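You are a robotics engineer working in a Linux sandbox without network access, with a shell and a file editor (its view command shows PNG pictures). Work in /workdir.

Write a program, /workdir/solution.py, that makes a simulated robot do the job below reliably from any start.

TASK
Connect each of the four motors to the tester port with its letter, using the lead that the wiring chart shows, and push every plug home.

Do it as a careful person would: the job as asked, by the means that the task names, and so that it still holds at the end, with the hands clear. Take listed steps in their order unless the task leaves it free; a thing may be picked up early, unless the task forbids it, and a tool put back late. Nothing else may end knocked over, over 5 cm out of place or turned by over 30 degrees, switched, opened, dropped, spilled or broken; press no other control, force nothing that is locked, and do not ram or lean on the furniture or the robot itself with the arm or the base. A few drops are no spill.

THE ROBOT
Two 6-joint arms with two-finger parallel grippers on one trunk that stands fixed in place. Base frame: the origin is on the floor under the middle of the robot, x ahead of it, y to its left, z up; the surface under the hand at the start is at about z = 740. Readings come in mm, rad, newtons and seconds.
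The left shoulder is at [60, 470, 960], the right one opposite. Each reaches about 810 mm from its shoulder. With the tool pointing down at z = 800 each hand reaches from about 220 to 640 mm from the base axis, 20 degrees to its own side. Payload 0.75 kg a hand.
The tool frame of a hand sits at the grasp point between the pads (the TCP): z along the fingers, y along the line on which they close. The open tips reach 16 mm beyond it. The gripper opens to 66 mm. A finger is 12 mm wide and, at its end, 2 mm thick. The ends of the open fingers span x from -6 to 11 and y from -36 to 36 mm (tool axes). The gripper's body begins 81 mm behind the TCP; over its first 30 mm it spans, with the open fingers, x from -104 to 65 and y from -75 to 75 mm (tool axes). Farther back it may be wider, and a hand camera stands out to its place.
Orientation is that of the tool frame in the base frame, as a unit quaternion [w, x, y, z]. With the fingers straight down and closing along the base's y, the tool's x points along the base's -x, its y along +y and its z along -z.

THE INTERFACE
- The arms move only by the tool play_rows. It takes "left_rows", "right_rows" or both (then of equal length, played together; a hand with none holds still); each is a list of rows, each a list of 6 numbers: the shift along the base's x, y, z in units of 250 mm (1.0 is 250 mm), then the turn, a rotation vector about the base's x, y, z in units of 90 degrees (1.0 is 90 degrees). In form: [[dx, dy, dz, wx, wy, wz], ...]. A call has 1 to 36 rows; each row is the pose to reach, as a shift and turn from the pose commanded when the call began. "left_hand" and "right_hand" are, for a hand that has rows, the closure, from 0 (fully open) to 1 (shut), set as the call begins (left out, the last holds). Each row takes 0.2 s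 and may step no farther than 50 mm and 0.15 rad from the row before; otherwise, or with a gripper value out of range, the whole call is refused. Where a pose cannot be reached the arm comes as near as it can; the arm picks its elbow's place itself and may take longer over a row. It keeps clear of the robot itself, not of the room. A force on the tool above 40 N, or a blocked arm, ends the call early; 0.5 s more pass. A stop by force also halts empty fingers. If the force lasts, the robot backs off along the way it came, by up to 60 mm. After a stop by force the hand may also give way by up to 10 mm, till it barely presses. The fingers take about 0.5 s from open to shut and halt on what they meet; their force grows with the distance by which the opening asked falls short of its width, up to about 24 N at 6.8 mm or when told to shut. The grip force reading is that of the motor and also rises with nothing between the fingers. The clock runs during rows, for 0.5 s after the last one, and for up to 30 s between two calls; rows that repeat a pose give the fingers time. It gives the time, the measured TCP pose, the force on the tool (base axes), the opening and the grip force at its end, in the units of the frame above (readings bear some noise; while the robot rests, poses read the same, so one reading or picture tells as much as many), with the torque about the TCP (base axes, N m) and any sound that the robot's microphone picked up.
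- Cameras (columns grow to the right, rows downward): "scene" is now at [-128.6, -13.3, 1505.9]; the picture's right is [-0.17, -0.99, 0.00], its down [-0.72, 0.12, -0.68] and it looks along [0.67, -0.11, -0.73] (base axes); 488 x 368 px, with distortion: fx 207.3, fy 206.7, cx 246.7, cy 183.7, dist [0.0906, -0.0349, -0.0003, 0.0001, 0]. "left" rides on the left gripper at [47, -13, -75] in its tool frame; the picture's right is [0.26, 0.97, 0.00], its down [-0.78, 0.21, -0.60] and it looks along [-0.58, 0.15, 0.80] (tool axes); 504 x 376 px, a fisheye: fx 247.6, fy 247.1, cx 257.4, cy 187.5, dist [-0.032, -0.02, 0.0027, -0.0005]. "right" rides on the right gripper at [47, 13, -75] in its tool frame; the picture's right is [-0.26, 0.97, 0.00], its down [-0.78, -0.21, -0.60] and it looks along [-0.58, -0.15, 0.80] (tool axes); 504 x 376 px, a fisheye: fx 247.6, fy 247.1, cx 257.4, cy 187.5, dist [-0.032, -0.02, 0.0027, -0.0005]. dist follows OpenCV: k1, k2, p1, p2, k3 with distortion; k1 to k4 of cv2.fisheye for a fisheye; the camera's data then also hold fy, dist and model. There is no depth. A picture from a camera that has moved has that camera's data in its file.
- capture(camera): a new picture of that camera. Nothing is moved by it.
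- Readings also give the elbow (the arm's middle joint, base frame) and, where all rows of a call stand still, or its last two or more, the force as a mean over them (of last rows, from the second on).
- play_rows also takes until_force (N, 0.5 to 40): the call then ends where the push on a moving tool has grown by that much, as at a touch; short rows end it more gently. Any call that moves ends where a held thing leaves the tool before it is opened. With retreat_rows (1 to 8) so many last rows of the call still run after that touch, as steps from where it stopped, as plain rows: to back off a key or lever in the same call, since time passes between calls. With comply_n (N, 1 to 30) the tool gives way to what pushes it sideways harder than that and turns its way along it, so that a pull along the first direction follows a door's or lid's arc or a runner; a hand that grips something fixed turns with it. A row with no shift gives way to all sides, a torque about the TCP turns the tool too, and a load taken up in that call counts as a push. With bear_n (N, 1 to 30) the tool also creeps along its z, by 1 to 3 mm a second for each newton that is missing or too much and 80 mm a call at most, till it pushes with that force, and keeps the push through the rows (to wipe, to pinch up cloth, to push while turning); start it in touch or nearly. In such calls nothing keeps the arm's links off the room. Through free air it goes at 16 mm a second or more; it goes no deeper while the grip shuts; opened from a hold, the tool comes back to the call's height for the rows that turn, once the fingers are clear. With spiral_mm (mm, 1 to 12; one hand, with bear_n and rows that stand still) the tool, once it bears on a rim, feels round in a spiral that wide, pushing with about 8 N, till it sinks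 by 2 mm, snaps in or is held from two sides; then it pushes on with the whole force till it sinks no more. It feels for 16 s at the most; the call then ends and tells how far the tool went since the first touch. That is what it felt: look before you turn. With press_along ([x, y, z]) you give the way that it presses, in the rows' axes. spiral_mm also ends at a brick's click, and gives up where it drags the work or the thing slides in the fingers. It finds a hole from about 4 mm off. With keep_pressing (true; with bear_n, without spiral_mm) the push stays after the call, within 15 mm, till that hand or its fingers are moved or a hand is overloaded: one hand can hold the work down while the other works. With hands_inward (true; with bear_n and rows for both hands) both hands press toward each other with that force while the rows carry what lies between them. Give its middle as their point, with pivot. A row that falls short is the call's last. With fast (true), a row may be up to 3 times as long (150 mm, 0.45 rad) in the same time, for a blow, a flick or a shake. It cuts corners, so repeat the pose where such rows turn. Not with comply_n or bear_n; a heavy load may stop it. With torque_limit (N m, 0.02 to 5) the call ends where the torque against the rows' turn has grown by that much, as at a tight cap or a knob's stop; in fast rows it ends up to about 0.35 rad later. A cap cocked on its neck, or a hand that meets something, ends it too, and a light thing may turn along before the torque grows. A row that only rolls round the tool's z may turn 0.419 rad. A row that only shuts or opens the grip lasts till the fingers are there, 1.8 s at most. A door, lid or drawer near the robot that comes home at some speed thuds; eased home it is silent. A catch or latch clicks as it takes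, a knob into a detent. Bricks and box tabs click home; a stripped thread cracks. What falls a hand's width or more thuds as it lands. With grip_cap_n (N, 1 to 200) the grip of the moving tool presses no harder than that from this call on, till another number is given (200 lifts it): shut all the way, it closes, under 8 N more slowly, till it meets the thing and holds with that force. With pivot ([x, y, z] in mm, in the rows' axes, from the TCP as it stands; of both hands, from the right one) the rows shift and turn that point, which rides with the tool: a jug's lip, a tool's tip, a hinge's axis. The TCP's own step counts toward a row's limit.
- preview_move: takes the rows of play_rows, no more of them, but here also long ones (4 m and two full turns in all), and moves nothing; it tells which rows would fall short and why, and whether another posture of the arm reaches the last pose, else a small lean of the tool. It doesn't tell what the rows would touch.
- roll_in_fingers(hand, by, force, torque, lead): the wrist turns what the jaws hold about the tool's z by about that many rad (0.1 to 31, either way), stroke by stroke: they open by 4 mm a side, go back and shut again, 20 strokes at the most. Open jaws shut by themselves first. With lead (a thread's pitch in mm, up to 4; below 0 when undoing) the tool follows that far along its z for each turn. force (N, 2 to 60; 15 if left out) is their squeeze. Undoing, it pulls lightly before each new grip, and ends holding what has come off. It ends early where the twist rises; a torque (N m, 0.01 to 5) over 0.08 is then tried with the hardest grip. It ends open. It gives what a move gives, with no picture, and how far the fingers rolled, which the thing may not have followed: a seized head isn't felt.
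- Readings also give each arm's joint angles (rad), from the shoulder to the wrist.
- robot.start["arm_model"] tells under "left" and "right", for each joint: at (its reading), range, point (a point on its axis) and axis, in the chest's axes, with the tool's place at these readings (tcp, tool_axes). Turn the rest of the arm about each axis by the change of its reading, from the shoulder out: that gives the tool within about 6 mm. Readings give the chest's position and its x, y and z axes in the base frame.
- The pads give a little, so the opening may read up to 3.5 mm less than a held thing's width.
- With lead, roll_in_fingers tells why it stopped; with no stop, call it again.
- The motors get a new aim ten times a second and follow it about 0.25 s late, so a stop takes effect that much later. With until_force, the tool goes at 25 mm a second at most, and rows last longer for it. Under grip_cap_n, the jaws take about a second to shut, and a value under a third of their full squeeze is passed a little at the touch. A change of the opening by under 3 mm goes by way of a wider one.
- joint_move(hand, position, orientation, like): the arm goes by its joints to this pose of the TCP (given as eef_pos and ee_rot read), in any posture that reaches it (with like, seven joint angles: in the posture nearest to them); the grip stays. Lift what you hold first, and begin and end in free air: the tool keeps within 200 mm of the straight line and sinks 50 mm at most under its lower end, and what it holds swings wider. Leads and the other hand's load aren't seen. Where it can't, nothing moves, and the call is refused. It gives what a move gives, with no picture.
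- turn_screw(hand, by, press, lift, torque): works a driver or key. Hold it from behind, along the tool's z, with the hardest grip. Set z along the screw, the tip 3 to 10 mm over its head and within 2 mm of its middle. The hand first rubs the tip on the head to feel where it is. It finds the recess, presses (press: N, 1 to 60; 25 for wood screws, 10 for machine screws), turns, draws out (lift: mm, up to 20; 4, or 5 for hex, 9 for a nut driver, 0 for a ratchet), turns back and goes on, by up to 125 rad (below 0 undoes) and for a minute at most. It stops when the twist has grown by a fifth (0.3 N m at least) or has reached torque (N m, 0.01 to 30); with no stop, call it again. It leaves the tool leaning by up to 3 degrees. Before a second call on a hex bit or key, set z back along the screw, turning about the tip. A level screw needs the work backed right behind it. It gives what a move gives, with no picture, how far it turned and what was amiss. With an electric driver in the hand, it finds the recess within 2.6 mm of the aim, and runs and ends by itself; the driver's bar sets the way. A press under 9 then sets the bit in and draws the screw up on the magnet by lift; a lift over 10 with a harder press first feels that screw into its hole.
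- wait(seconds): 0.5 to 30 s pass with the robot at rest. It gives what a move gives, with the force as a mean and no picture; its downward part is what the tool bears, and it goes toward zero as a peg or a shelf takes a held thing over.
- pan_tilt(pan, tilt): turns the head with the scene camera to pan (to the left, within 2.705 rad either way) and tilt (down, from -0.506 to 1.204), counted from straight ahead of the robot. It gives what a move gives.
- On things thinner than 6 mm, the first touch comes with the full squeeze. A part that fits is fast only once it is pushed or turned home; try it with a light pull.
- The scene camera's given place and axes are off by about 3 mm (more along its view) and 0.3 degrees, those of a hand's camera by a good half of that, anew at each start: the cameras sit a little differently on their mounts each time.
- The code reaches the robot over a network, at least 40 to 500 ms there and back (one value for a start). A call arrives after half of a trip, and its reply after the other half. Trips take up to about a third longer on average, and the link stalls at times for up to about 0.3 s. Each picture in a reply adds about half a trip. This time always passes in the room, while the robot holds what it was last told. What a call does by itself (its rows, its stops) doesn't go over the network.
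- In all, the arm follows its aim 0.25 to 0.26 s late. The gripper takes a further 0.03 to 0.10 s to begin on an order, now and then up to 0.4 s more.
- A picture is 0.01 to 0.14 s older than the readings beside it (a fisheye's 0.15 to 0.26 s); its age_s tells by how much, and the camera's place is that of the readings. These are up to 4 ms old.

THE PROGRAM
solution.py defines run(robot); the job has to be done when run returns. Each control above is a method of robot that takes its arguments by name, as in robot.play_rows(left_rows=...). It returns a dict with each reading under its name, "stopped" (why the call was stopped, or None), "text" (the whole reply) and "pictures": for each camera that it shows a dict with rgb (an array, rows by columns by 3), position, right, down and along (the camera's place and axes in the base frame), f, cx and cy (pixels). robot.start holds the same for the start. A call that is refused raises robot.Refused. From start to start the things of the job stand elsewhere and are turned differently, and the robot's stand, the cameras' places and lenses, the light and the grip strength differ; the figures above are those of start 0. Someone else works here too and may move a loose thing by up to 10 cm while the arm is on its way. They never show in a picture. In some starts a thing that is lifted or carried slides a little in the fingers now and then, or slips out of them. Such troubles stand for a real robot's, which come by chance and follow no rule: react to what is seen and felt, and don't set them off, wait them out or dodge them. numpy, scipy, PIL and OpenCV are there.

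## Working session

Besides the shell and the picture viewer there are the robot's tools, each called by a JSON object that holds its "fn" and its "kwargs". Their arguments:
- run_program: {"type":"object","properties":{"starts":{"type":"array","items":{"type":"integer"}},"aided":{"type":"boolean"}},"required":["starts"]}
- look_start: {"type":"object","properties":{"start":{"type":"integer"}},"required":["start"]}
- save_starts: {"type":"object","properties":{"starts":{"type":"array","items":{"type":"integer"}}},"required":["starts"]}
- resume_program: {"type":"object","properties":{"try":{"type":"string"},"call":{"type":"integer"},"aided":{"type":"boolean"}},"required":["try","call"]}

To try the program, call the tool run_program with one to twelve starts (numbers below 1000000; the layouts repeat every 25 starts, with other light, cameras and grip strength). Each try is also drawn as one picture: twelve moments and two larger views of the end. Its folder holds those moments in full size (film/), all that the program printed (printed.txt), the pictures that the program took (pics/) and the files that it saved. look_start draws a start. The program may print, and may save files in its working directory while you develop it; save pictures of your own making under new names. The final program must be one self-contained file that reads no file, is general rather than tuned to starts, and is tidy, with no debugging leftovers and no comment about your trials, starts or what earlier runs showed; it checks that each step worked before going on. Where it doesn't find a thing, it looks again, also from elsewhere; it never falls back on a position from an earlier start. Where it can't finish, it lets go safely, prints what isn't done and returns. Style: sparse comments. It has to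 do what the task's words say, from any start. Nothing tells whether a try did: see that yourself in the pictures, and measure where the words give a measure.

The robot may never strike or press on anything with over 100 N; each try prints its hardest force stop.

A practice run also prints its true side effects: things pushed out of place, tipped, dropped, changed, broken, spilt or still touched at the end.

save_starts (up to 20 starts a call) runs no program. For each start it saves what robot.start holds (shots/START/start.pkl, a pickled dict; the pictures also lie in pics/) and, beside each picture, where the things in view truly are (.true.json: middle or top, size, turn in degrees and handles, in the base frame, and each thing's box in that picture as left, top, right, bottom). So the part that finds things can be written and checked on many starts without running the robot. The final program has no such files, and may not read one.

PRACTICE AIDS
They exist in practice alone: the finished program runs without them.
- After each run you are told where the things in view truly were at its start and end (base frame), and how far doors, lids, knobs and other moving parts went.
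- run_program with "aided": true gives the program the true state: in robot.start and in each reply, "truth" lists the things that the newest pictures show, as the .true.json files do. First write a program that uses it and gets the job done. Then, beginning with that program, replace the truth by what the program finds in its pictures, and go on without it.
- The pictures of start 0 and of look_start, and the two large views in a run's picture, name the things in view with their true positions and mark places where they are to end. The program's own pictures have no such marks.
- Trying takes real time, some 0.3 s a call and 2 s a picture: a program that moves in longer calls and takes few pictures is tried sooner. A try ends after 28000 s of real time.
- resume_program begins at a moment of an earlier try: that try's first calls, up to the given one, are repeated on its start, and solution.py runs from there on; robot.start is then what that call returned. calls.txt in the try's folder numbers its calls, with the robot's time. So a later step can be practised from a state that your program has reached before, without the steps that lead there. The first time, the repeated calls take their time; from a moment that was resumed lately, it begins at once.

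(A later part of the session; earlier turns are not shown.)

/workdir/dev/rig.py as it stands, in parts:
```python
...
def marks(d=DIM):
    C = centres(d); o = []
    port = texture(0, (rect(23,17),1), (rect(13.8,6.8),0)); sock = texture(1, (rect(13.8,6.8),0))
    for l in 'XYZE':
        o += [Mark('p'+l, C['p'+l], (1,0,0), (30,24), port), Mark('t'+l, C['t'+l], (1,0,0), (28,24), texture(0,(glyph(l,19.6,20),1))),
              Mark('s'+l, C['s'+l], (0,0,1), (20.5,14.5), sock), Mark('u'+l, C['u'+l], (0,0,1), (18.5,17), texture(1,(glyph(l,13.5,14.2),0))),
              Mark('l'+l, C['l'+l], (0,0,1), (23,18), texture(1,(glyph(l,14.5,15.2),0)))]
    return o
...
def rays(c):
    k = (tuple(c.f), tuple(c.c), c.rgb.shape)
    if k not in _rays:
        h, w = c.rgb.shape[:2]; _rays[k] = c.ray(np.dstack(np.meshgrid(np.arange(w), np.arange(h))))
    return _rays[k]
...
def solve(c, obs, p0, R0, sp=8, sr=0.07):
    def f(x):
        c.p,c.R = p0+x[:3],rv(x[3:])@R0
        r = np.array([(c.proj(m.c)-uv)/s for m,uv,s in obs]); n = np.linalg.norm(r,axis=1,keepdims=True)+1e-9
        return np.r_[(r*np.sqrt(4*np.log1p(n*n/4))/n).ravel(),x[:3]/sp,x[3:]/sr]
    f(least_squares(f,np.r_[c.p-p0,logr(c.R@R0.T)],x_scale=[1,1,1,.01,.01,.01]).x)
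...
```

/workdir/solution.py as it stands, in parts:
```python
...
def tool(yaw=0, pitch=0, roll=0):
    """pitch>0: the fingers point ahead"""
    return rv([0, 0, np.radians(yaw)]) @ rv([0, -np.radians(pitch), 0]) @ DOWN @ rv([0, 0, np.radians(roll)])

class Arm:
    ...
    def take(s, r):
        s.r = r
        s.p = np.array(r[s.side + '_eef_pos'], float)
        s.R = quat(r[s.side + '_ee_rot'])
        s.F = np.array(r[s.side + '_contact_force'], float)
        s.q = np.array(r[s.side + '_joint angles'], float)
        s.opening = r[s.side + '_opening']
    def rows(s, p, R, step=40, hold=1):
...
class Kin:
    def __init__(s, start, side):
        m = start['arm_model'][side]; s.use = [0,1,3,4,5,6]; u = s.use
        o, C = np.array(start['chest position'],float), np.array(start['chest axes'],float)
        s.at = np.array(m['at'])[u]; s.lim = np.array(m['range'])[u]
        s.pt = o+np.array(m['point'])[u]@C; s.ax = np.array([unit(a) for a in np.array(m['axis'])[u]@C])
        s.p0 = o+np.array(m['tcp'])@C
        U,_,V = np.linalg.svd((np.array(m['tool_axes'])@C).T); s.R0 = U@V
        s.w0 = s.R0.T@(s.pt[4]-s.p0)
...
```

```bash
cd /workdir; mkdir -p src
cat > src/a_geom.py <<'EOF'
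"""Connects each motor to the tester port with its letter, by the lead that the chart shows."""
import cv2
import numpy as np
from scipy.optimize import least_squares
from scipy.spatial.transform import Rotation

X, Y, Z = np.eye(3)
DEG = np.pi / 180
TABLE = 740.0


def unit(v):
    return np.asarray(v, float) / (np.linalg.norm(v) + 1e-12)


def norm(v):
    return float(np.linalg.norm(v))


def skew(v):
    return np.array([[0, -v[2], v[1]], [v[2], 0, -v[0]], [-v[1], v[0], 0]])


def rot(vector):
    return cv2.Rodrigues(np.asarray(vector, float))[0]


def rotvec(R):
    return Rotation.from_matrix(R).as_rotvec()


def squared_up(R):
    u, _, vt = np.linalg.svd(R)
    return u @ vt


def angle_about(axis, a, b):
    return np.arctan2(axis @ skew(a) @ b, a @ b - (a @ axis) * (b @ axis))


def corners(low, high):
    return np.array([[x, y, z] for x in (low[0], high[0]) for y in (low[1], high[1])
                     for z in (low[2], high[2])], float)


class Pose:
    def __init__(self, p, R=np.eye(3)):
        self.p, self.R = np.array(p, float), np.array(R, float)

    def __matmul__(self, other):
        return Pose(self.p + self.R @ other.p, self.R @ other.R)

    def __call__(self, points):
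        return np.asarray(points, float) @ self.R.T + self.p

    def inv(self):
        return Pose(-self.p @ self.R, self.R.T)

    def shifted(self, d):
        return Pose(self.p + d, self.R)

    def nudged(self, twist):
        return Pose(self.p + twist[:3], rot(twist[3:]) @ self.R)

    def minus(self, other):
        return np.r_[self.p - other.p, rotvec(self.R @ other.R.T)]


def robust_fit(residuals, start, covariance, scale=2.0):
    """Fits parameters with a zero-mean prior to outlier-ridden rows of residuals."""
    white = np.linalg.inv(np.linalg.cholesky(covariance))
    step = 1e-3 * np.sqrt(np.diag(covariance))
    x = np.array(start, float)
    for _ in range(6):
        r = residuals(x)
        size = np.linalg.norm(r, axis=1, keepdims=True)
        weight = 1 / np.sqrt(1 + (size / max(scale, 1.5 * np.median(size))) ** 2)
        J = np.array([((residuals(x + d) - r) * weight).ravel() for d in np.diag(step)]).T / step
        information = J.T @ J + white.T @ white
        change = np.linalg.solve(information, J.T @ (r * weight).ravel() + white.T @ white @ x)
        x -= change
        if change @ information @ change < 0.01:
            break
    return x, np.linalg.inv(information)


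EOF
cat > src/b_view.py <<'EOF'
# Hue (degrees) and saturation of each lead, with the bench mat taken as grey.
COLOURS = {'red': (2, 0.58), 'yellow': (46, 0.6), 'green': (119, 0.36), 'blue': (221, 0.42)}
CHROMA = np.array([[1, -0.5, -0.5], [0, 0.866, -0.866]], np.float32)


class View:
    """A picture, its lens and the best estimate of the camera's pose."""
    ray_tables = {}

    def __init__(self, picture):
        self.rgb = np.asarray(picture['rgb'], np.float32)
        self.grey = self.rgb.mean(2)
        self.size = np.array(self.grey.shape[::-1])
        self.f = np.array([picture['f'], picture.get('fy', picture['f'])])
        self.c = np.array([picture['cx'], picture['cy']])
        self.k = np.array(picture['dist'], float)
        self.fisheye = picture['model'] == 'fisheye'
        axes = np.array([picture['right'], picture['down'], picture['along']], float)
        self.read = self.pose = Pose(picture['position'], squared_up(axes.T))
        lens = (*self.f, *self.c, *self.k)
        if lens not in self.ray_tables:
            self.ray_tables[lens] = self.unproject(np.dstack(np.meshgrid(*map(np.arange, self.size))))
        self.rays = self.ray_tables[lens]
        self.open = self.rays[..., 2] > (0.56 if self.fisheye else 0)
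        self.white = np.full(3, 170, np.float32)
        self.maps = {}

    def pixels(self, P):
        k = self.k
        if self.fisheye:
            r = np.maximum(np.hypot(P[..., 0], P[..., 1]), 1e-9)
            t = np.arctan2(r, P[..., 2])
            gain = t / r * np.polyval([*k[::-1], 1], np.minimum(t, 1.4) ** 2)
            return P[..., :2] * gain[..., None] * self.f + self.c
        m = P[..., :2] / np.maximum(P[..., 2:], 1e-6)
        r2 = np.minimum((m * m).sum(-1, keepdims=True), 2.5)
        tangential = 2 * m * (m @ k[3:1:-1])[..., None] + r2 * k[3:1:-1]
        return (m * np.polyval([k[4], k[1], k[0], 1], r2) + tangential) * self.f + self.c

    def unproject(self, uv):
        m = (uv - self.c) / self.f
        for _ in range(20):
            t = np.linalg.norm(m, axis=-1, keepdims=True) + 1e-9
            t_ray = t if self.fisheye else np.arctan(t)
            ray = np.concatenate([m / t * np.sin(t_ray), np.cos(t_ray)], -1)
            m = m + 0.8 * (uv - self.pixels(ray)) / self.f
        return ray

    def project(self, points, pose=None):
        pose = pose or self.pose
        return self.pixels((np.asarray(points, float) - pose.p) @ pose.R)

    def on_level(self, uv, z):
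        d = self.pose.R @ self.unproject(np.asarray(uv, float))
        return self.pose.p + d * (z - self.pose.p[2]) / min(d[2], -1e-3)

    def sample(self, image, uv):
        maps = np.asarray(uv, np.float32)
        flat = maps.reshape(-1, maps.shape[-2] if maps.ndim > 2 else 1, 2)
        out = cv2.remap(np.asarray(image, np.float32), flat, None, cv2.INTER_LINEAR)
        return out.reshape(maps.shape[:-1] + image.shape[2:])

    def sees(self, points):
        return self.sample(self.open, self.project(points)) > 0.99

    def balance(self, points):
        """Takes the white balance from those points of the mat that are in view."""
        values = self.sample(self.rgb, self.project(points))[self.sees(points)]
        values = values[values.max(1) < 252]
        if len(values) > 60:
            light = values.sum(1)
            self.white = np.median(values[light >= np.percentile(light, 40)], 0)
            self.maps = {}
        return len(values) > 60

    def tint(self, colour):
        """Linear in the pixel values, so blur does not shift its edges."""
        hue = COLOURS[colour][0] * DEG
        return (self.rgb / self.white) @ (np.float32([np.cos(hue), np.sin(hue)]) @ CHROMA)

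    def share(self, colour):
        """How much of each pixel has this colour, from 0 to 1."""
        if colour not in self.maps:
            n = cv2.GaussianBlur(self.rgb, (0, 0), 0.7) / self.white
            chroma = n @ CHROMA.T
            hue, saturation = COLOURS[colour]
            off = (np.arctan2(chroma[..., 1], chroma[..., 0]) / DEG - hue + 180) % 360 - 180
            strength = np.linalg.norm(chroma, axis=2) / (n.max(2) + 0.15) / saturation
            gate = np.exp(-(off / (13 if colour in ('red', 'yellow') else 28)) ** 4)
            self.maps[colour] = (np.clip((strength - 0.15) / 0.7, 0, 1) * gate).astype(np.float32)
        return self.maps[colour]

    def hull_mask(self, points, grow=0):
        mask = np.zeros(self.grey.shape, np.uint8)
        outline = cv2.convexHull(np.int32(np.clip(self.project(points), -3000, 3000) * 8))
        cv2.fillConvexPoly(mask, outline, 1, shift=3)
        if grow:
            cv2.polylines(mask, [outline], True, 1, 2 * grow, shift=3)
        return mask > 0


def correlate(image, template, mask):
    """Normalised correlation of a masked template at every place in the image."""
    def slide(a, b):
        return cv2.matchTemplate(a, b.astype(np.float32), cv2.TM_CCORR)
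    count = mask.sum()
    centred = (template - template[mask].mean()) * mask
    spread = np.maximum(slide(image * image, mask) - slide(image, mask) ** 2 / count, 0)
    return slide(image, centred) / np.sqrt((spread + 16 * count) * ((centred ** 2).sum() + 1e-6))


def cut(image, low, high):
    """The part of an image between two corners, black beyond its border."""
    shift = np.float32([[1, 0, -low[0]], [0, 1, -low[1]]])
    size = tuple(int(v) for v in np.subtract(high, low))
    return cv2.warpAffine(np.asarray(image, np.float32), shift, size, flags=cv2.INTER_NEAREST)


EOF
cat > src/c_rig.py <<'EOF'
# The test rig, measured from the middle of the row of ports at bench level.
PORT_Y, PORT_Z = (57.0, 19.0, -19.0, -57.0), 35.0
MOTOR_Y, SOCKET_X, SOCKET_Z = (210.2, 128.0, -128.0, -210.2), -27.3, 37.9
LABEL_X, FLAG_Z = -21.4, 90.0
LETTERS = 'XYZE'
GLYPHS = {
    'X': [(25, -50), (0, -10), (-25, -50), (-47, -50), (-13, 3), (-44, 50), (-22, 50), (0, 15),
          (22, 50), (44, 50), (14, 3), (47, -50)],
    'Y': [(10, -9), (10, -50), (-10, -50), (-10, -9), (-46, 50), (-24, 50), (0, 8), (24, 50), (46, 50)],
    'Z': [(40, -50), (-40, -50), (-40, -35), (14, 34), (-35, 34), (-35, 50), (37, 50), (37, 35),
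          (-17, -34), (40, -34)],
    'E': [(-39, -50), (-39, 50), (40, 50), (40, 34), (-18, 34), (-18, 9), (36, 9), (36, -8),
          (-18, -8), (-18, -34), (43, -34), (43, -50)]}
TEXELS = 8


def rectangle(width, height):
    return np.array([(-width, -height), (width, -height), (width, height), (-width, height)]) / 2


def pattern(ground, *outlines):
    """A texture, 40 mm square, whose shade flips inside each of the nested outlines."""
    side = 40 * TEXELS + 1
    image = np.full((4 * side, 4 * side), 255 * ground, np.uint8)
    for i, outline in enumerate(outlines):
        cv2.fillPoly(image, [np.int32((outline + 20) * TEXELS * 4 + 2)], 255 * ((ground + i + 1) % 2))
    return cv2.resize(image, (side, side), interpolation=cv2.INTER_AREA).astype(np.float32) / 255


def glyph(letter, width, height):
    return np.array(GLYPHS[letter]) * [width / 100, height / 100]


class Mark:
    """A flat light-and-dark pattern on the rig."""

    def __init__(self, kind, index, pose, size, texture):
        self.kind, self.index, self.pose, self.size, self.texture = kind, index, pose, size, texture

    def expect(self, view):
        """Where and how the mark should appear: box corners, picture and mask."""
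        eye = self.pose.inv() @ view.pose
        if eye.p[2] < 0.2 * norm(eye.p) or -eye.p @ eye.R[:, 2] < 0.5 * norm(eye.p):
            return None
        uv = view.project(self.pose(np.c_[rectangle(*self.size), np.zeros(4)]))
        low = np.maximum(uv.min(0).astype(int) - 3, 0)
        high = np.minimum(uv.max(0).astype(int) + 5, view.size)
        if min(high - low) < 10:
            return None
        box = np.s_[low[1]:high[1], low[0]:high[0]]
        d = view.rays[box] @ eye.R.T
        slope = (d[..., :2] / np.maximum(-d[..., 2:], 1e-3)).astype(np.float32)
        place = (eye.p[:2] + slope * eye.p[2]).astype(np.float32)
        fine = (cv2.resize(place, None, fx=4, fy=4) + 20) * TEXELS
        image = cv2.remap(self.texture, fine, None, cv2.INTER_LINEAR, borderMode=cv2.BORDER_REPLICATE)
        image = cv2.GaussianBlur(cv2.resize(image, place.shape[1::-1], interpolation=cv2.INTER_AREA), (0, 0), 1)
        mask = (np.abs(place) < np.array(self.size) / 2).all(2)
        if self.kind == 'foot label':
            mask &= place[..., 1] - 6 * slope[..., 1] < 12
        whole = mask.sum()
        mask &= view.open[box]
        if mask.sum() < max(40, 0.5 * whole) or image[mask].std() < 0.15:
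            return None
        return low, high, image, mask

    def scores(self, view, reach):
        expected = self.expect(view)
        if expected is None:
            return None
        low, high, image, mask = expected
        return correlate(cut(view.grey, low - reach, high + reach), image, mask)

    def spot(self, view, reach, least):
        """The mark's middle in the picture and its uncertainty, or None."""
        s = self.scores(view, reach)
        if s is None:
            return None
        i, j = np.unravel_index(s.argmax(), s.shape)
        if s[i, j] < least or not (0 < i < 2 * reach and 0 < j < 2 * reach):
            return None
        n = s[i - 1:i + 2, j - 1:j + 2]
        mixed = (n[0, 0] + n[2, 2] - n[0, 2] - n[2, 0]) / 4
        curve = np.array([[n[1] @ [1, -2, 1], mixed], [mixed, n[:, 1] @ [1, -2, 1]]])
        if np.linalg.eigvalsh(curve)[1] > -0.008:
            return None
        offset = np.linalg.solve(curve, [(n[1, 0] - n[1, 2]) / 2, (n[0, 1] - n[2, 1]) / 2])
        return view.project(self.pose.p) + [j - reach, i - reach] + offset, 0.15 + 4 * (1 - s[i, j])


class Rig:
    LEVEL = np.array([-Y, X, Z]).T
    UPRIGHT = np.array([-Y, Z, -X]).T

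    def __init__(self, pose):
        self.pose = pose
        self.letters = {}
        hole = rectangle(13.8, 6.8)
        port, socket = pattern(0, rectangle(23, 17), hole), pattern(1, hole)
        self.marks = []
        for i in range(4):
            self.add('port', i, (0, PORT_Y[i], PORT_Z), self.LEVEL, (30, 24), port)
            self.add('socket', i, (SOCKET_X, MOTOR_Y[i], SOCKET_Z), self.UPRIGHT, (20.5, 14.5), socket)
        self.mat = pose([(x, y, 0) for x in range(-300, -45, 8) for y in range(-330, 290, 8)])

    def add(self, kind, index, place, axes, size, texture):
        self.marks.append(Mark(kind, index, self.pose @ Pose(place, axes), size, texture))

    def lettering(self, site, letter):
        """The marks that this letter would make at a port or a motor."""
        kind, i = site
        if kind == 'port':
            specs = [('port letter', (-25.4, PORT_Y[i], PORT_Z), self.LEVEL, (28, 24), 0, (19.6, 20))]
        else:
            specs = [('head label', (LABEL_X, MOTOR_Y[i], 57), self.UPRIGHT, (18.5, 17), 1, (13.5, 14.2)),
                     ('foot label', (LABEL_X, MOTOR_Y[i], 16), self.UPRIGHT, (23, 18), 1, (14.5, 15.2))]
        return [Mark(name, i, self.pose @ Pose(place, axes), size, pattern(ground, glyph(letter, *type_size)))
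                for name, place, axes, size, ground, type_size in specs]

    def name(self, site, letter):
        self.letters[site] = letter
        self.marks += self.lettering(site, letter)

    def mouth(self, site):
        """A socket's mouth, with the axes of a plug in it: along, across, and its top."""
        kind, i = site
        if kind == 'port':
            return self.pose @ Pose((0, PORT_Y[i], PORT_Z), np.array([-Z, -Y, -X]).T)
        return self.pose @ Pose((SOCKET_X, MOTOR_Y[i], SOCKET_Z))

    def search(self, view, reach, rolls):
        """Matches all marks together, for a camera whose pose is only roughly known."""
        start, best = view.pose, (0, [])
        for roll in rolls:
            view.pose = start @ Pose((0, 0, 0), rot(Z * roll * DEG))
            maps = [(m, np.maximum(s, 0) ** 3) for m in self.marks if (s := m.scores(view, reach)) is not None]
            if not maps:
                continue
            total = cv2.GaussianBlur(sum(cv2.dilate(s, np.ones((5, 5))) for _, s in maps), (0, 0), 1)
            if total.max() > best[0]:
                low = np.array(cv2.minMaxLoc(total)[3]) - 4
                peaks = [(m, cv2.minMaxLoc(cut(s, low, low + 9))) for m, s in maps]
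                best = total.max(), [(m, view.project(m.pose.p) + low + peak[3] - reach, 1.5)
                                     for m, peak in peaks if peak[1] > 0.65 ** 3]
        view.pose = start
        return best[1]

    def sightings(self, view, reach, least):
        return [(m, *seen) for m in self.marks if (seen := m.spot(view, reach, least))]


EOF
cat > src/d_plug.py <<'EOF'
# A plug's axes: x toward its nose, y across its width, z through its thickness.
BODY_LOW, BODY_HIGH, ROUNDING = np.array([-16.0, -8.5, -6.0]), np.array([7.0, 8.5, 6.0]), 1.0
NOSE_LOW, NOSE_HIGH = np.array([7.0, -6.2, -2.8]), np.array([16.0, 6.2, 2.8])
BOOT_LOW, BOOT_HIGH = np.array([-23.5, -3.0, -3.0]), np.array([-16.0, 3.0, 3.0])
BODY = corners(BODY_LOW + 0.3, BODY_HIGH - 0.3)
NOSE, BOOT = corners(NOSE_LOW, NOSE_HIGH), corners(BOOT_LOW, BOOT_HIGH)
STUB = corners((-36, -1.6, -2.6), (-24, 1.6, 0.6))


def lying(place, heading, on_edge=False):
    R = rot(Z * heading) @ rot(X * np.pi / 2 * on_edge)
    return Pose((place[0], place[1], TABLE + (8.5 if on_edge else 6.0)), R)


def crosses(eye, points, low, high):
    """Whether the sight lines from the eye to the points pass through a box."""
    d = points - eye + 1e-9
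    a, b = (low - eye) / d, (high - eye) / d
    enter, leave = np.minimum(a, b).max(-1), np.maximum(a, b).min(-1)
    return (enter < leave) & (enter < 1) & (leave > 0)


def sketch(view, pose, low, high):
    """Blurred silhouettes of a plug's body, lead, nose and boot in a box of the picture."""
    size = tuple(int(v) for v in high - low)
    labels = np.zeros((size[1] * 3, size[0] * 3), np.uint8)
    parts = sorted(enumerate((BODY, STUB, NOSE, BOOT), 1),
                   key=lambda part: -norm(pose(part[1].mean(0)) - view.pose.p))
    for label, points in parts:
        uv = (view.project(pose(points)) - low) * 3 + 1
        cv2.fillConvexPoly(labels, cv2.convexHull(np.int32(np.clip(uv, -3000, 3000) * 8)), label, shift=3)
    layers = np.dstack([labels == i for i in (1, 2, 3, 4)]).astype(np.float32)
    return cv2.GaussianBlur(cv2.resize(layers, size, interpolation=cv2.INTER_AREA), (0, 0), 1.1)


def match_plug(view, colour, pose, slack):
    """Slides a plug of this pose by up to slack mm over the picture: best score and shift."""
    scale = view.f[0] / norm(pose.p - view.pose.p)
    uv = view.project(pose(np.vstack([NOSE, BODY, STUB])))
    rim, reach = int(2 + 4 * scale), int(1 + slack * scale)
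    low, high = uv.min(0).astype(int) - rim - 1, uv.max(0).astype(int) + rim + 3
    if max(high - low) > 350:
        return 0.0, np.zeros(2)
    shrink = max(1, int(scale))
    layers = sketch(view, pose, low, high)
    solid = np.uint8(layers[..., [0, 2, 3]].sum(2) > 0.3)
    window = np.maximum(cv2.dilate(solid, np.ones((2 * rim + 1,) * 2)), layers[..., 1] > 0.1)
    shape = layers[..., 0] + 0.8 * layers[..., 1]
    seen, share, light = (cut(image, low - reach, high + reach) for image in
                          (view.open, view.share(colour), view.rgb.min(2) / view.white.min()))

    def slide(image, kernel):
        return cv2.matchTemplate(image[::shrink, ::shrink], np.float32(kernel[::shrink, ::shrink]), cv2.TM_CCORR)
    share, area = share * seen, (shape[::shrink, ::shrink] ** 2).sum()
    expected = 0.8 * slide(seen, shape ** 2) + 0.2 * area
    score = 2 * slide(share, shape) / (expected + slide(share * share, window) + 1e-6)
    nose, boot = ((slide(np.minimum(light, 1.3) * seen, layers[..., i]) + 1.5) / (slide(seen, layers[..., i]) + 2)
                  for i in (2, 3))
    score *= 0.85 + 0.15 * np.clip(1.5 * (nose - boot), -1, 1)
    _, best, _, at = cv2.minMaxLoc(score)
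    return best, np.array(at) * shrink - reach


def find_plugs(view, colour, low, high, edgewise=False):
    """Plugs of a colour that lie on the bench within a rectangle: (score, pose), best first."""
    pitch = 2.0
    xs, ys = (np.arange(a - 30, b + 30, pitch) for a, b in zip(low, high))
    grid = np.dstack([*np.meshgrid(xs, ys), np.full((len(ys), len(xs)), TABLE + 7)])
    top = view.sample(view.share(colour) * view.open, view.project(grid))
    blob = cv2.GaussianBlur(top, (0, 0), 5 / pitch) - cv2.GaussianBlur(top, (0, 0), 22 / pitch)
    blob *= (grid[..., :2] >= low).all(2) & (grid[..., :2] <= high).all(2)
    peaks = np.argwhere((blob == cv2.dilate(blob, np.ones((11, 11)))) & (blob > 0.16))
    found = []
    for i, j in sorted(peaks, key=lambda at: -blob[tuple(at)])[:5]:
        def trial(place, heading, on_edge, slack):
            pose = lying(place, heading, on_edge) @ Pose(4.5 * X)
            score, shift = match_plug(view, colour, pose, slack)
            middle = pose(-4.5 * X)
            return score, view.on_level(view.project(middle) + shift, middle[2]), heading, on_edge
        best = max((trial(grid[i, j], h * DEG, False, 9) for h in range(0, 360, 15)), key=lambda t: t[0])
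        score, place, heading, on_edge = max(
            (trial(best[1], best[2] + h * DEG, e, 4) for h in range(-12, 13, 4) for e in range(1 + edgewise)),
            key=lambda t: t[0])
        pose = lying(place, heading, on_edge) @ Pose(4.5 * X)
        found.append((score, pose))
    found.sort(key=lambda f: -f[0])
    return [f for n, f in enumerate(found) if all(norm(f[1].p - g[1].p) > 16 for g in found[:n])]


def outline(eye):
    """Points on the outline of a plug's body as seen from the eye, and their outward normals."""
    low, high = BODY_LOW + ROUNDING, BODY_HIGH - ROUNDING
    points, normals = [], []
    for k in range(3):
        i, j = (k + 1) % 3, (k + 2) % 3
        for a, sa in ((low[i], -1), (high[i], 1)):
            for b, sb in ((low[j], -1), (high[j], 1)):
                if (sa * (eye[i] - a) > 0) != (sb * (eye[j] - b) > 0):
                    p = np.zeros((int(high[k] - low[k]) - 1, 3))
                    p[:, i], p[:, j], p[:, k] = a, b, np.linspace(low[k] + 1, high[k] - 1, len(p))
                    n = unit(np.cross(np.eye(3)[k], p[0] - eye))
                    n *= np.sign(n[i] * sa + n[j] * sb)
                    points.append(p + ROUNDING * n)
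                    normals.append(np.tile(n, (len(p), 1)))
    points, normals = np.vstack(points), np.vstack(normals)
    hidden = (crosses(eye, points, NOSE_LOW - [-1, 1, 1], NOSE_HIGH + 1)
              | crosses(eye, points, BOOT_LOW - [15, 1, 1], BOOT_HIGH + [-1, 1, 1]))
    return points[~hidden], normals[~hidden]


def fit_plug(view, colour, prior, spread, start=None, reaches=(7, 4, 3)):
    """Fits a plug's outline; spread is the prior's uncertainty in the plug's axes (mm, degrees).

    Returns the pose and the length of outline, in mm, that agrees with it."""
    tint, share = view.tint(colour), view.share(colour)
    covariance = np.diag(np.r_[spread[:3], np.multiply(spread[3:], DEG)] ** 2)
    x = (prior.inv() @ (start or prior)).minus(Pose((0, 0, 0)))

    def placed(x):
        return prior @ Pose(x[:3], rot(x[3:]))
    for reach in reaches:
        pose = placed(x)
        points, normals = outline(pose.inv()(view.pose.p))
        uv = view.project(pose(points))
        out = view.project(pose(points + 0.3 * normals)) - uv
        out /= np.linalg.norm(out, axis=1, keepdims=True)
        steps = np.arange(-reach - 2, reach + 2.1, 0.5)
        line = uv[:, None] + steps[:, None] * out[:, None]
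        side = out[:, None, ::-1] * [1, -1]
        profile = sum(view.sample(tint, line + s * side) for s in (-1, 0, 1)) / 3
        drop = cv2.GaussianBlur(profile[:, :-4] - profile[:, 4:], (5, 1), 1.2)
        member = view.sample(share, line)
        leaves = cv2.dilate(member[:, :-4] - member[:, 4:], np.ones((1, 7))) > 0.2
        at = np.clip((drop * leaves).argmax(1), 1, drop.shape[1] - 2)
        row = np.arange(len(at))
        a, b, c = (drop[row, at + d] for d in (-1, 0, 1))
        good = (b > 0.03) & (b >= a) & (b >= c) & leaves[row, at]
        for d in (-3, 3):
            good &= view.sample(view.open, line[row, at + 2] + d * out) > 0.99
        if good.sum() < 12:
            return pose, 0
        edge = uv + out * (steps[at + 2] + 0.25 * (a - c) / np.minimum(a - 2 * b + c, -1e-6))[:, None]
        points, edge, out = points[good], edge[good], out[good]

        def misses(x):
            return ((view.project(placed(x)(points)) - edge) * out).sum(1, keepdims=True) / 0.6
        x, _ = robust_fit(misses, x, covariance, 1.0)
    return placed(x), int((np.abs(misses(x)) < 1.5).sum())


EOF
cat > dev/lib.py <<'EOF'
import glob,pickle,json,time,sys
for _f in sorted(glob.glob('/workdir/src/[a-y]_*.py')): exec(compile(open(_f).read(),_f,'exec'))
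np.set_printoptions(suppress=True,linewidth=170,precision=2)
def start(s): return pickle.load(open(f'/workdir/shots/{s}/start.pkl','rb'))
def truth(s):
    T={}
    for c in ['scene','left','right']:
        for t in json.load(open(f'/workdir/shots/{s}/pics/000_{c}.true.json'))['things']: T[(t['name'],tuple(t['centre']))]=t
    return list(T.values())
def rig_dy(s):
    for t in truth(s):
        if t['name']=='fan bridge': return t['centre'][1]+470
    return {2:50,5:-50,15:0,12:-50,1:100}.get(s)
def std_rig(dy):
    r=Rig(Pose((541.7,-11+dy,740)))
    for i in range(4): r.name(('port',i),'XYZE'[i]); r.name(('motor',i),'YXEZ'[i])
    return r
def draw_plug(im,view,pose,k=1,col=(255,0,255),off=(0,0)):
    for B in (corners(BODY_LOW,BODY_HIGH),NOSE,BOOT):
        uv=((view.project(pose(B))-off+.5)*k-.5)
        cv2.polylines(im,[cv2.convexHull(np.int32(uv*8))],True,col,1,cv2.LINE_AA,3)
EOF
cat > dev/t1.py <<'EOF'
exec(open('/workdir/dev/lib.py').read())
for s in range(20):
    st=start(s); rig=std_rig(rig_dy(s)); v=View(st['pictures']['scene']); v.balance(rig.mat); t0=time.time(); out=[]
    for k in COLOURS:
        T=[t for t in truth(s) if t['name']==k+' motor plug']
        for sc,p in find_plugs(v,k,(200,-480),(560,420)):
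            t=min(T,key=lambda t:norm(t['centre']-p.p)); d=(p.p-t['centre'])[:2]
            dh=(np.arctan2(p.R[1,0],p.R[0,0])/DEG-t['yaw']-90+180)%360-180
            out.append('%s%.2f'%(k[0],sc)+('(%d,%d,%d)'%(*d,dh) if norm(d)<20 else '!@%d,%d'%tuple(p.p[:2])))
    print(s,' '.join(out),'%.1fs'%(time.time()-t0))
EOF
python3 dev/t1.py
```

```text
0 r0.88(2,-1,-6) r0.87(0,0,-3) y0.88(-1,1,2) y0.85(4,-1,-8) g0.85(2,-1,-1) g0.80(-7,8,-81) g0.68!@493,-367 g0.55!@410,-359 b0.88(4,-2,-5) b0.87(0,1,5) 3.0s
1 r0.87(3,5,6) r0.86(5,8,-1) y0.87(2,3,4) y0.86(5,7,-3) y0.42!@460,-57 y0.39!@465,-335 g0.80(9,4,-78) g0.80(2,5,8) g0.75!@485,-258 g0.58!@418,-259 b0.86(2,5,5) b0.80(4,8,11) 3.7s
2 r0.85(0,3,-1) r0.80(4,0,-42) y0.89(0,4,2) y0.88(1,0,-46) g0.80(3,9,82) g0.79(-12,-4,101) g0.66!@403,-437 g0.66!@481,-312 g0.56!@413,-307 b0.85(0,4,4) b0.85(2,1,-10) 3.1s
3 r0.89(0,1,-15) r0.85(-1,3,8) y0.89(0,2,-6) y0.87(-1,1,-2) g0.86(1,3,-11) g0.82(0,2,14) g0.72!@490,-366 g0.57!@412,-357 b0.89(0,2,-6) b0.87(-2,5,3) 3.0s
4 r0.89(7,0,0) r0.86(10,2,-15) y0.88(7,-1,2) y0.85(9,0,-4) g0.80(11,3,84) g0.71(2,-7,105) g0.67!@500,-374 g0.55!@431,-364 b0.87(5,0,0) b0.82(8,0,7) 3.0s
5 r0.87(2,5,2) r0.86(4,5,-5) y0.89(1,5,6) y0.85(1,6,9) g0.82(2,5,13) g0.80(4,5,-6) g0.71!@485,-356 g0.56!@421,-353 b0.86(3,4,-4) b0.86(2,5,8) 3.0s
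6 r0.86(6,-1,-1) r0.81(8,3,-9) y0.88(6,4,-5) y0.87(6,-1,-5) y0.36!@468,-439 g0.83(5,3,13) g0.77(8,0,4) g0.67!@489,-369 g0.58!@417,-363 b0.87(3,0,10) b0.87(5,1,-10) 3.2s
7 r0.90(-3,0,-8) r0.89(-3,0,5) y0.90(-3,0,-10) y0.89(-4,0,-3) g0.88(-5,0,-6) g0.87(-4,1,-2) g0.70!@475,-411 g0.60!@412,-411 b0.89(-5,0,-3) b0.89(-2,1,5) b0.37!@300,108 b0.34!@294,52 3.6s
8 r0.88(0,-2,9) r0.87(-2,1,-1) y0.89(-1,-1,-7) y0.86(-1,0,-4) y0.44!@475,-144 y0.43!@463,-105 y0.42!@457,-58 g0.84(-1,0,-18) g0.78(0,-1,-16) g0.70!@405,-450 g0.69!@481,-318 g0.57!@402,-320 b0.87(-2,-1,-3) b0.87(-2,-2,3) 3.7s
9 r0.89(-1,0,-3) r0.80(2,0,3) y0.88(-1,0,9) y0.84(-2,0,2) g0.83(-3,0,-5) g0.74(1,-6,-97) g0.67!@480,-470 g0.60!@412,-461 b0.88(-2,1,-2) b0.87(-3,0,4) 2.8s
10 r0.89(10,-3,6) r0.88(10,-2,-2) y0.87(8,-2,4) y0.84(8,-1,-10) y0.46!@416,38 y0.31!@474,-441 g0.89(8,-2,0) g0.84(10,-2,7) g0.70!@502,-367 g0.56!@431,-367 b0.87(9,-1,3) b0.86(7,-2,-3) 3.5s
11 r0.90(0,0,7) r0.89(-1,0,-4) y0.86(-4,0,2) y0.85(-3,2,11) g0.85(-2,1,-6) g0.81(-4,0,9) g0.73!@479,-260 g0.56!@413,-261 b0.87(-3,2,0) b0.86(-2,0,3) 2.9s
12 r0.88(2,4,-3) r0.88(0,4,1) y0.85(1,3,-3) y0.85(-1,4,-3) y0.39!@375,5 g0.85(1,3,2) g0.85(3,3,-26) g0.75!@494,-411 g0.55!@417,-407 b0.88(0,3,-1) b0.88(1,4,-1) 3.1s
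13 r0.90(8,-4,-9) r0.88(7,-2,8) y0.88(11,-3,16) y0.87(7,-4,-4) y0.45!@396,-105 g0.84(8,-3,9) g0.83(7,-4,-5) g0.63!@476,-465 g0.58!@422,-465 b0.87(6,-4,-1) b0.86(8,-2,13) 2.9s
14 r0.87(4,3,-6) r0.85(5,3,0) y0.88(5,3,-6) y0.87(4,2,2) g0.87(4,6,17) g0.77(2,4,-15) g0.69!@498,-417 g0.56!@418,-411 b0.87(5,1,6) b0.86(4,3,0) 2.8s
15 r0.89(0,6,-8) r0.87(1,4,8) y0.88(1,4,15) y0.88(-1,6,6) y0.50!@485,69 y0.44!@443,-45 g0.88(0,6,-2) g0.86(3,3,11) g0.71!@494,-359 g0.59!@414,-357 b0.89(-1,4,-2) b0.89(0,3,2) b0.38!@275,-13 b0.36!@295,-202 4.1s
16 r0.89(3,0,6) r0.86(0,0,-1) y0.88(3,0,6) y0.88(0,1,6) y0.38!@470,-388 y0.28!@471,-334 g0.84(0,1,10) g0.84(3,0,14) g0.73!@493,-316 g0.69!@409,-448 g0.60!@421,-312 b0.88(4,0,30) b0.86(2,0,-7) 3.4s
17 r0.90(9,0,-14) r0.90(17,2,152) y0.90(8,0,-10) y0.87(10,-4,8) y0.27!@475,-441 g0.87(11,0,-8) g0.82(1,5,-94) g0.68!@501,-374 g0.67!@483,-367 g0.56!@424,-365 b0.88(10,-4,3) b0.88(6,-1,1) 3.3s
18 r0.88(10,3,-4) r0.87(10,0,4) y0.89(9,3,-5) y0.87(10,0,-1) g0.82(8,3,5) g0.81(12,4,62) g0.72!@502,-317 g0.65!@421,-446 g0.57!@421,-312 b0.89(8,3,2) b0.87(8,2,0) 3.1s
19 r0.87(5,0,-7) r0.87(7,2,12) y0.87(6,0,6) y0.85(6,1,-15) g0.82(7,-1,-36) g0.81(-6,8,-112) g0.67!@492,-370 g0.54!@418,-360 g0.49!@458,-466 b0.87(7,0,-3) b0.86(6,1,9) 2.9s
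```

```bash
cd /workdir; cat > src/e_arm.py <<'EOF'
class Chain:
    """The kinematics of one arm, with its six moving joints."""
    USED = [0, 1, 3, 4, 5, 6]

    def __init__(self, start, side):
        model = start['arm_model'][side]
        chest = Pose(start['chest position'], np.transpose(start['chest axes']))
        self.home = np.array(model['at'])[self.USED]
        self.limits = np.array(model['range'])[self.USED]
        self.points = chest(np.array(model['point'])[self.USED])
        self.axes = np.array([unit(chest.R @ a) for a in np.array(model['axis'])[self.USED]])
        self.tool = chest @ Pose(model['tcp'], squared_up(np.transpose(model['tool_axes'])))
        self.wrist = self.tool.inv()(self.points[4])

    def forward(self, q):
        pose = Pose((0, 0, 0))
        for axis, point, turn in zip(self.axes, self.points, q - self.home):
            R = rot(axis * turn)
            pose = pose @ Pose(point - R @ point, R)
        return pose @ self.tool

    def inverse(self, pose):
        a, (shoulder, elbow, wrist) = self.axes, self.points[[1, 2, 4]]
        upper, fore, goal = elbow - shoulder, wrist - elbow, pose(self.wrist) - shoulder
        bend = (goal @ goal - upper @ upper - fore @ fore) / (2 * norm(upper) * norm(fore))
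        now = angle_about(a[2], upper, fore)
        d0 = angle_about(a[0], wrist - shoulder, goal)
        d2 = np.sign(now) * np.arccos(np.clip(bend, -1, 1)) - now
        R0, R2 = rot(a[0] * d0), rot(a[2] * d2)
        d1 = angle_about(a[1], upper + R2 @ fore, R0.T @ goal)
        rest = (R0 @ rot(a[1] * d1) @ R2).T @ pose.R @ self.tool.R.T
        now = angle_about(a[4], a[3], a[5])
        d4 = np.sign(now) * np.arccos(np.clip(a[3] @ rest @ a[5], -1, 1)) - now
        R4 = rot(a[4] * d4)
        d3 = angle_about(a[3], R4 @ a[5], rest @ a[5])
        d5 = angle_about(a[5], a[4], (rot(a[3] * d3) @ R4).T @ rest @ a[4])
        return (self.home + [d0, d1, d2, d3, d4, d5] + np.pi) % (2 * np.pi) - np.pi

    def margin(self, q):
        """The least room left to a joint limit, a straight elbow or a straight wrist (rad)."""
        room = np.minimum(q - self.limits[:, 0], self.limits[:, 1] - q).min()
        return min(room, q[2] - 0.35, q[4] - 0.15)


class Arm:
    # Unknowns that pictures of the rig reveal: joint offsets, base shift, camera shift and turn.
    DOUBT = np.r_[0.015, 0.02, 0.025, 0.05, 0.05, 0.05, [4.0] * 3, [1.0] * 3, [0.004] * 3]
    FRICTION = np.array([0.003, 0.014, 0.010, 0.007, 0.006, 0.007])

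    def __init__(self, robot, side):
        self.robot, self.side = robot, side
        self.sign = 1 if side == 'left' else -1
        self.chain = Chain(robot.start, side)
        self.error, self.doubt = np.zeros(15), np.diag(self.DOUBT ** 2)
        self.lag = np.array([-self.FRICTION, self.FRICTION])
        self.note(robot.start)
        self.commanded, self.fixed_at = self.read, self.q
        self.mount = self.read.inv() @ View(robot.start['pictures'][side]).read

    def note(self, reply):
        w, x, y, z = reply[self.side + '_ee_rot']
        self.read = Pose(reply[self.side + '_eef_pos'], Rotation.from_quat([x, y, z, w]).as_matrix())
        self.q = self.chain.inverse(self.read)
        self.force = np.array(reply[self.side + '_contact_force'], float)
        self.opening = reply[self.side + '_opening']
        self.reply = reply

    def tool_at(self, q, error=None):
        error = self.error if error is None else error
        return self.chain.forward(q + error[:6]).shifted(error[6:9])

    def camera_at(self, q, error=None):
        error = self.error if error is None else error
        return self.tool_at(q, error) @ self.mount.nudged(error[9:])

    @property
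    def pose(self):
        return self.tool_at(self.q)

    def joints_for(self, pose):
        return self.chain.inverse(pose.shifted(-self.error[6:9])) - self.error[:6]

    def look(self):
        view = View(self.robot.capture(camera=self.side)['pictures'][self.side])
        self.read = view.read @ self.mount.inv()
        self.q = self.chain.inverse(self.read)
        view.pose = self.camera_at(self.q)
        return view

    def fix(self, view, rig, rough=False):
        """Corrects the arm's model, and with it the view's pose, by the rig's marks."""
        travel = np.abs(self.q - self.fixed_at)
        doubt = self.doubt + np.diag(np.r_[0.002 ** 2 + 0.008 ** 2 * np.minimum(travel, 1), np.zeros(9)])
        change, seen = np.zeros(15), []
        for reach, least in ((None, None), (4, 0.8), (2, 0.87)):
            if reach is None:
                seen = rig.search(view, *((45, (-6, -3, 0, 3, 6)) if rough else (12, (0,))))
            else:
                seen = rig.sightings(view, reach, least)
            if len(seen) < (4 if rough else 2):
                view.pose = self.camera_at(self.q)
                return []
            points = np.array([mark.pose.p for mark, _, _ in seen])
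            uv, sigma = np.array([s[1] for s in seen]), np.array([[s[2]] for s in seen])

            def misses(change):
                return (view.project(points, self.camera_at(self.q, self.error + change)) - uv) / sigma
            change, left = robust_fit(misses, change, doubt)
            view.pose = self.camera_at(self.q, self.error + change)
        self.error, self.doubt, self.fixed_at = self.error + change, left, self.q
        return [s[0] for s, miss in zip(seen, misses(change)) if norm(miss) < 4]

    def play(self, aims, closure=None, **options):
        """Plays rows that aim the joints at these angles; returns why it stopped, if it did."""
        poses = [self.chain.forward(q) for q in aims]
        scale = np.repeat([250, np.pi / 2], 3)
        options[self.side + '_rows'] = [(pose.minus(self.commanded) / scale).tolist() for pose in poses]
        if closure is not None:
            options[self.side + '_hand'] = float(closure)
        self.note(self.robot.play_rows(**options))
        stopped = self.reply['stopped']
        self.commanded = self.read if stopped and 'measured' in stopped else poses[-1]
        return stopped

    def steps(self, path, pace):
        """Joint angles along a path of joint angles, spaced by what a row may take."""
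        out = []
        for a, b in zip([self.q] + path, path):
            move = self.chain.forward(b).minus(self.chain.forward(a))
            count = int(max(norm(move[:3]) / pace, norm(move[3:]) / 0.11, np.abs(b - a).max() / 0.16)) + 1
            out += [a + (b - a) * (i + 1) / count for i in range(count)]
        return out

    def follow(self, path, pace=32, rest=True, **options):
        """Goes through joint angles, aiming each joint ahead by its friction."""
        aims, way, last = [], np.zeros(6), self.q
        for q in self.steps(path, pace):
            moving = np.abs(q - last) > 0.0007
            way, last = np.where(moving, np.sign(q - last), way), np.where(moving, q, last)
            aims.append(q + self.lag.mean(0) + way * np.ptp(self.lag, axis=0) / 2)
        if rest:
            aims += [aims[-1], path[-1] + self.lag.mean(0)]
        for i in range(0, len(aims), 36):
            if stopped := self.play(aims[i:i + 36], **options):
                return stopped
        if rest:
            miss = np.clip(path[-1] - self.q, -0.015, 0.015)
            self.lag += 0.3 * miss * np.abs(way) + 0.4 * miss * np.array([way < 0, way > 0])
        return None

    def line(self, *goals):
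        """Joint angles along straight lines of the tool."""
        path, start = [], self.pose
        for goal in goals:
            move = goal.minus(start)
            count = int(max(norm(move[:3]) / 30, norm(move[3:]) / 0.1)) + 1
            path += [self.joints_for(start.nudged(move * (i + 1) / count)) for i in range(count)]
            start = goal
        return path

    def move(self, *goals, **options):
        return self.follow(self.line(*goals), **options)

    def grip(self, closure, rows=3, **options):
        return self.play([self.q + self.lag.mean(0)] * rows, closure, **options)


EOF
cat > dev/dbg.py <<'EOF'
import pickle, time
np.set_printoptions(suppress=True, linewidth=170, precision=2)
LOG = []
class Spy:
    def __init__(s, robot):
        s._r = robot; s.start = robot.start; s.Refused = robot.Refused; s.truth = robot.start.get('truth'); s.n = 0
        LOG.append(('start', {}, robot.start))
    def __getattr__(s, name):
        def call(**kw):
            r = getattr(s._r, name)(**kw); s.n += 1
            if r.get('truth') is not None: s.truth = r['truth']
            LOG.append((name, kw, r))
            return r
        return call
def dump():
    pickle.dump(LOG, open('log.pkl', 'wb'))
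def std_rig(dy):
    r = Rig(Pose((541.7, -11 + dy, 740)))
    for i in range(4): r.name(('port', i), 'XYZE'[i]); r.name(('motor', i), 'YXEZ'[i])
    return r
DOWN = np.diag([-1.0, 1, -1])
def T(p, yaw=0, pitch=0, roll=0):
    return Pose(p, rot(Z * yaw * DEG) @ rot(-Y * pitch * DEG) @ DOWN @ rot(Z * roll * DEG))
def run(robot):
    try:
        exp(Spy(robot))
    finally:
        dump()
EOF
cat > dev/mk.sh <<'EOF'
#!/bin/bash
# usage: mk.sh [exp file]
cd /workdir; cat src/[a-y]_*.py > solution.py
if [ -n "$1" ]; then cat dev/dbg.py $1 >> solution.py; else cat src/z_*.py >> solution.py; fi
python3 -m py_compile solution.py && wc -l solution.py
EOF
chmod +x dev/mk.sh
cat > dev/e1.py <<'EOF'
def exp(robot):
    rig = std_rig(0); L = Arm(robot, 'left'); R = Arm(robot, 'right')
    R.move(T([320, -400, 1000]))
    def fix(A, rough=False):
        v = A.look(); v.balance(rig.mat); p = A.pose; s = A.fix(v, rig, rough); d = A.pose.minus(p)
        print(robot.n, 'fix', len(s), d[:3], d[3:] / DEG); return v
    def mv(A, g, **k):
        st = A.move(g, **k); d = A.pose.minus(g); print(robot.n, 'mv', st, d[:3], d[3:] / DEG, A.force); return st
    mv(L, T([440, 50, 860], 10, 25)); fix(L, True)
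    mv(L, T([430, 150, 820], -20, 35)); fix(L)
    print(L.error, L.lag * 1000)
    g = T([440, 120, 800], 0, 35); mv(L, g); mv(L, g); fix(L)
    for d in [(2, 0, 0), (0, 1, 0), (0, 0, 1), (0, -1, -1.5), (-1, 0, 0.6), (0, 0.6, 0), (10, 0, 0), (0, 0, -0.7), (0, -0.7, 0)]:
        g = g.shifted(d); mv(L, g)
    fix(L); print(L.lag * 1000)
    mv(L, T([400, 290, 830], 45, 10))
    for c in (0, 0.4, 0.72, 1):
        L.grip(c); print(c, L.opening); L.look()
    L.grip(0.6)
    for pitch in (0, 35):
        mv(L, T([430, 240, 790], 0, pitch)); fix(L); mv(L, T([430, 240, 768], 0, pitch))
        mv(L, T([430, 240, 745], 0, pitch), pace=3, rest=False, until_force=6); print(L.pose.p, L.reply['text'][:0], L.read.p); fix(L)
        mv(L, T([430, 240, 790], 0, pitch))
EOF
dev/mk.sh dev/e1.py
```

```text
722 solution.py
```

{"fn": "run_program", "kwargs": {"starts": [0], "aided": true}}

```text
start 0: the program ran to its end; ended at 49 s after 40 calls; force stops 0; side effects: none; picture: runs/006_start0/film.png
truly, at the start (base frame, mm): blue motor lead middle [275.0, 10.0, 743.0]; blue motor plug middle [258.0, 201.0, 746.0], turned 5.0 degrees; blue motor plug middle [292.0, -182.0, 746.0], turned -175.0 degrees; red motor lead middle [359.0, 33.0, 743.0]; red motor plug middle [376.0, 224.0, 746.0], turned -5.0 degrees; red motor plug middle [342.0, -158.0, 746.0], turned 175.0 degrees; yellow motor lead middle [394.0, -132.0, 743.0]; yellow motor plug middle [368.0, 58.0, 746.0], turned 8.0 degrees; yellow motor plug middle [420.0, -322.0, 746.0], turned -172.0 degrees; green motor lead middle [447.0, -46.0, 744.0]; green motor plug middle [499.0, 138.0, 746.0], turned -14.0 degrees; green motor plug middle [382.0, -226.0, 746.0], turned 156.0 degrees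; control board middle [455.0, -435.0, 750.0], turned -93.0 degrees; fan bridge middle [305.0, -470.0, 750.0], turned -87.0 degrees; wiring chart middle [720.0, -5.0, 873.0], turned -96.0 degrees; towel tray middle [440.0, 455.0, 752.0], turned -90.0 degrees
truly, at the end (base frame, mm): blue motor lead middle [275.0, 10.0, 743.0]; blue motor plug middle [258.0, 201.0, 746.0], turned 5.0 degrees; blue motor plug middle [292.0, -182.0, 746.0], turned -175.0 degrees; red motor lead middle [359.0, 33.0, 743.0]; red motor plug middle [376.0, 224.0, 746.0], turned -5.0 degrees; red motor plug middle [342.0, -158.0, 746.0], turned 175.0 degrees; yellow motor lead middle [394.0, -132.0, 743.0]; yellow motor plug middle [368.0, 58.0, 746.0], turned 8.0 degrees; yellow motor plug middle [420.0, -322.0, 746.0], turned -172.0 degrees; green motor lead middle [447.0, -46.0, 744.0]; green motor plug middle [499.0, 138.0, 746.0], turned -14.0 degrees; green motor plug middle [382.0, -226.0, 746.0], turned 156.0 degrees; towel tray middle [440.0, 455.0, 752.0], turned -90.0 degrees; fan bridge middle [305.0, -470.0, 750.0], turned -87.0 degrees; control board middle [455.0, -435.0, 750.0], turned -93.0 degrees; wiring chart middle [720.0, -5.0, 873.0], turned -96.0 degrees
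  -5.24] [ 0.47  0.23 -0.02] [ 1.4 -1.8  0.5]
3 fix 0 [ 1.73 -0.31  0.44] [ 0.01 -0.95  2.68]
4 mv None [-1.48  1.71 -0.85] [ 0.    0.3  -0.07] [ 1.3 -1.4  0.2]
5 fix 1 [-1.4   1.62 -0.82] [-0.03  0.31 -0.04]
[ 0.    0.    0.   -0.02  0.01  0.06  0.7  -2.41  0.29  0.15 -0.18 -0.12 -0.   -0.   -0.  ] [[ -1.59 -12.44 -21.73 -10.38   1.22  -5.71]
 [  3.4   13.42   0.88   5.55   9.09  10.01]]
6 mv None [-1.23  0.44  0.4 ] [-0.62  0.   -0.07] [-0.9  1.6  0.3]
7 mv None [0.5  0.45 0.25] [ 0.18 -0.14  0.07] [ 1.8 -2.2 -0.1]
8 fix 0 [-0.36 -1.    0.19] [-0.23  0.05 -0.07]
9 mv None [-0.36  1.65 -0.06] [ 0.17 -0.09  0.07] [-0.4  1.3 -0.2]
10 mv None [ 0.61 -1.84  0.7 ] [-0.16 -0.07 -0.4 ] [ 1.6 -1.2 -0.1]
11 mv None [-1.27  2.47 -2.76] [0.43 0.27 0.03] [ 0.  -0.6 -0.9]
12 mv None [ 0.93 -2.57  0.64] [-0.1  -0.44 -0.26] [ 2.  -3.7 -0.8]
13 mv None [-2.66  2.85 -3.25] [0.25 0.27 0.21] [-1.1  1.4 -0.1]
14 mv None [ 1.03 -0.13  0.53] [-0.15  0.02  0.33] [ 1.8 -0.9 -0.6]
15 mv None [-0.42 -0.3   1.58] [ 0.11 -0.07 -0.06] [ 0.5  0.  -0.1]
16 mv None [-0.52 -0.02 -1.41] [ 0.32 -0.07 -0.36] [ 0.1 -0.3 -1.5]
17 mv None [-0.82  0.52 -0.83] [ 0.23  0.3  -0.02] [ 0.8  0.  -1.3]
18 fix 4 [ 0.07  0.28 -0.36] [0.01 0.04 0.02]
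[[ -4.06 -13.39 -28.15   2.93   3.62  -9.32]
 [  1.14  16.48 -11.97  13.55  13.61  -2.58]]
19 mv None [ 2.22 -1.33  5.64] [-0.04 -0.44  0.01] [-0.1 -0.5 -0.8]
0 65.9
0.4 40.0
0.72 17.9
1 0.0
29 mv None [-0.68 -2.22  0.85] [-0.86  0.46  0.36] [-0.1  0.6  0.2]
30 fix 0 [0. 0. 0.] [0. 0. 0.]
31 mv None [-1.9  -0.18  0.4 ] [-0.32  0.46 -0.14] [-3.4  2.  -0.8]
32 mv stopped in row 6 (left hand): the force on the tool changed by as much as was asked; the commanded pose now lies on the row's line, as far along as the tool got [ 0.29 -0.15 10.39] [-0.58  0.14  0.06] [-0.1  0.7  5.3]
[430.29 239.85 755.39]  [430.8 239.2 756.7]
33 fix 0 [0. 0. 0.] [0. 0. 0.]
34 mv None [ 1.43 -0.18 12.77] [-0.39  0.09  0.27] [ 5.1 -4.1 -1.7]
35 mv None [-2.82 -1.69 11.23] [-0.32  0.59 -0.92] [-1.   0.4  0.6]
36 fix 3 [ 0.35 -0.35  0.53] [-0.12 -0.06  0.02]
37 mv None [-2.63 -0.55  7.83] [-0.04  0.49 -0.94] [ 0.   0.6 -0.3]
38 mv stopped in row 11 (left hand): the force on the tool changed by as much as was asked; the commanded pose now lies on the row's line, as far along as the tool got [-2.71  0.13 13.07] [ 0.3   0.46 -1.1 ] [-0.4  0.8  3.4]
[427.29 240.13 758.07]  [425.6 242.3 757.7]
39 fix 0 [0. 0. 0.] [0. 0. 0.]
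40 mv None [-0.66 -1.16 17.56] [ 0.18  0.63 -0.46] [-0.1  0.  -0.1]
```

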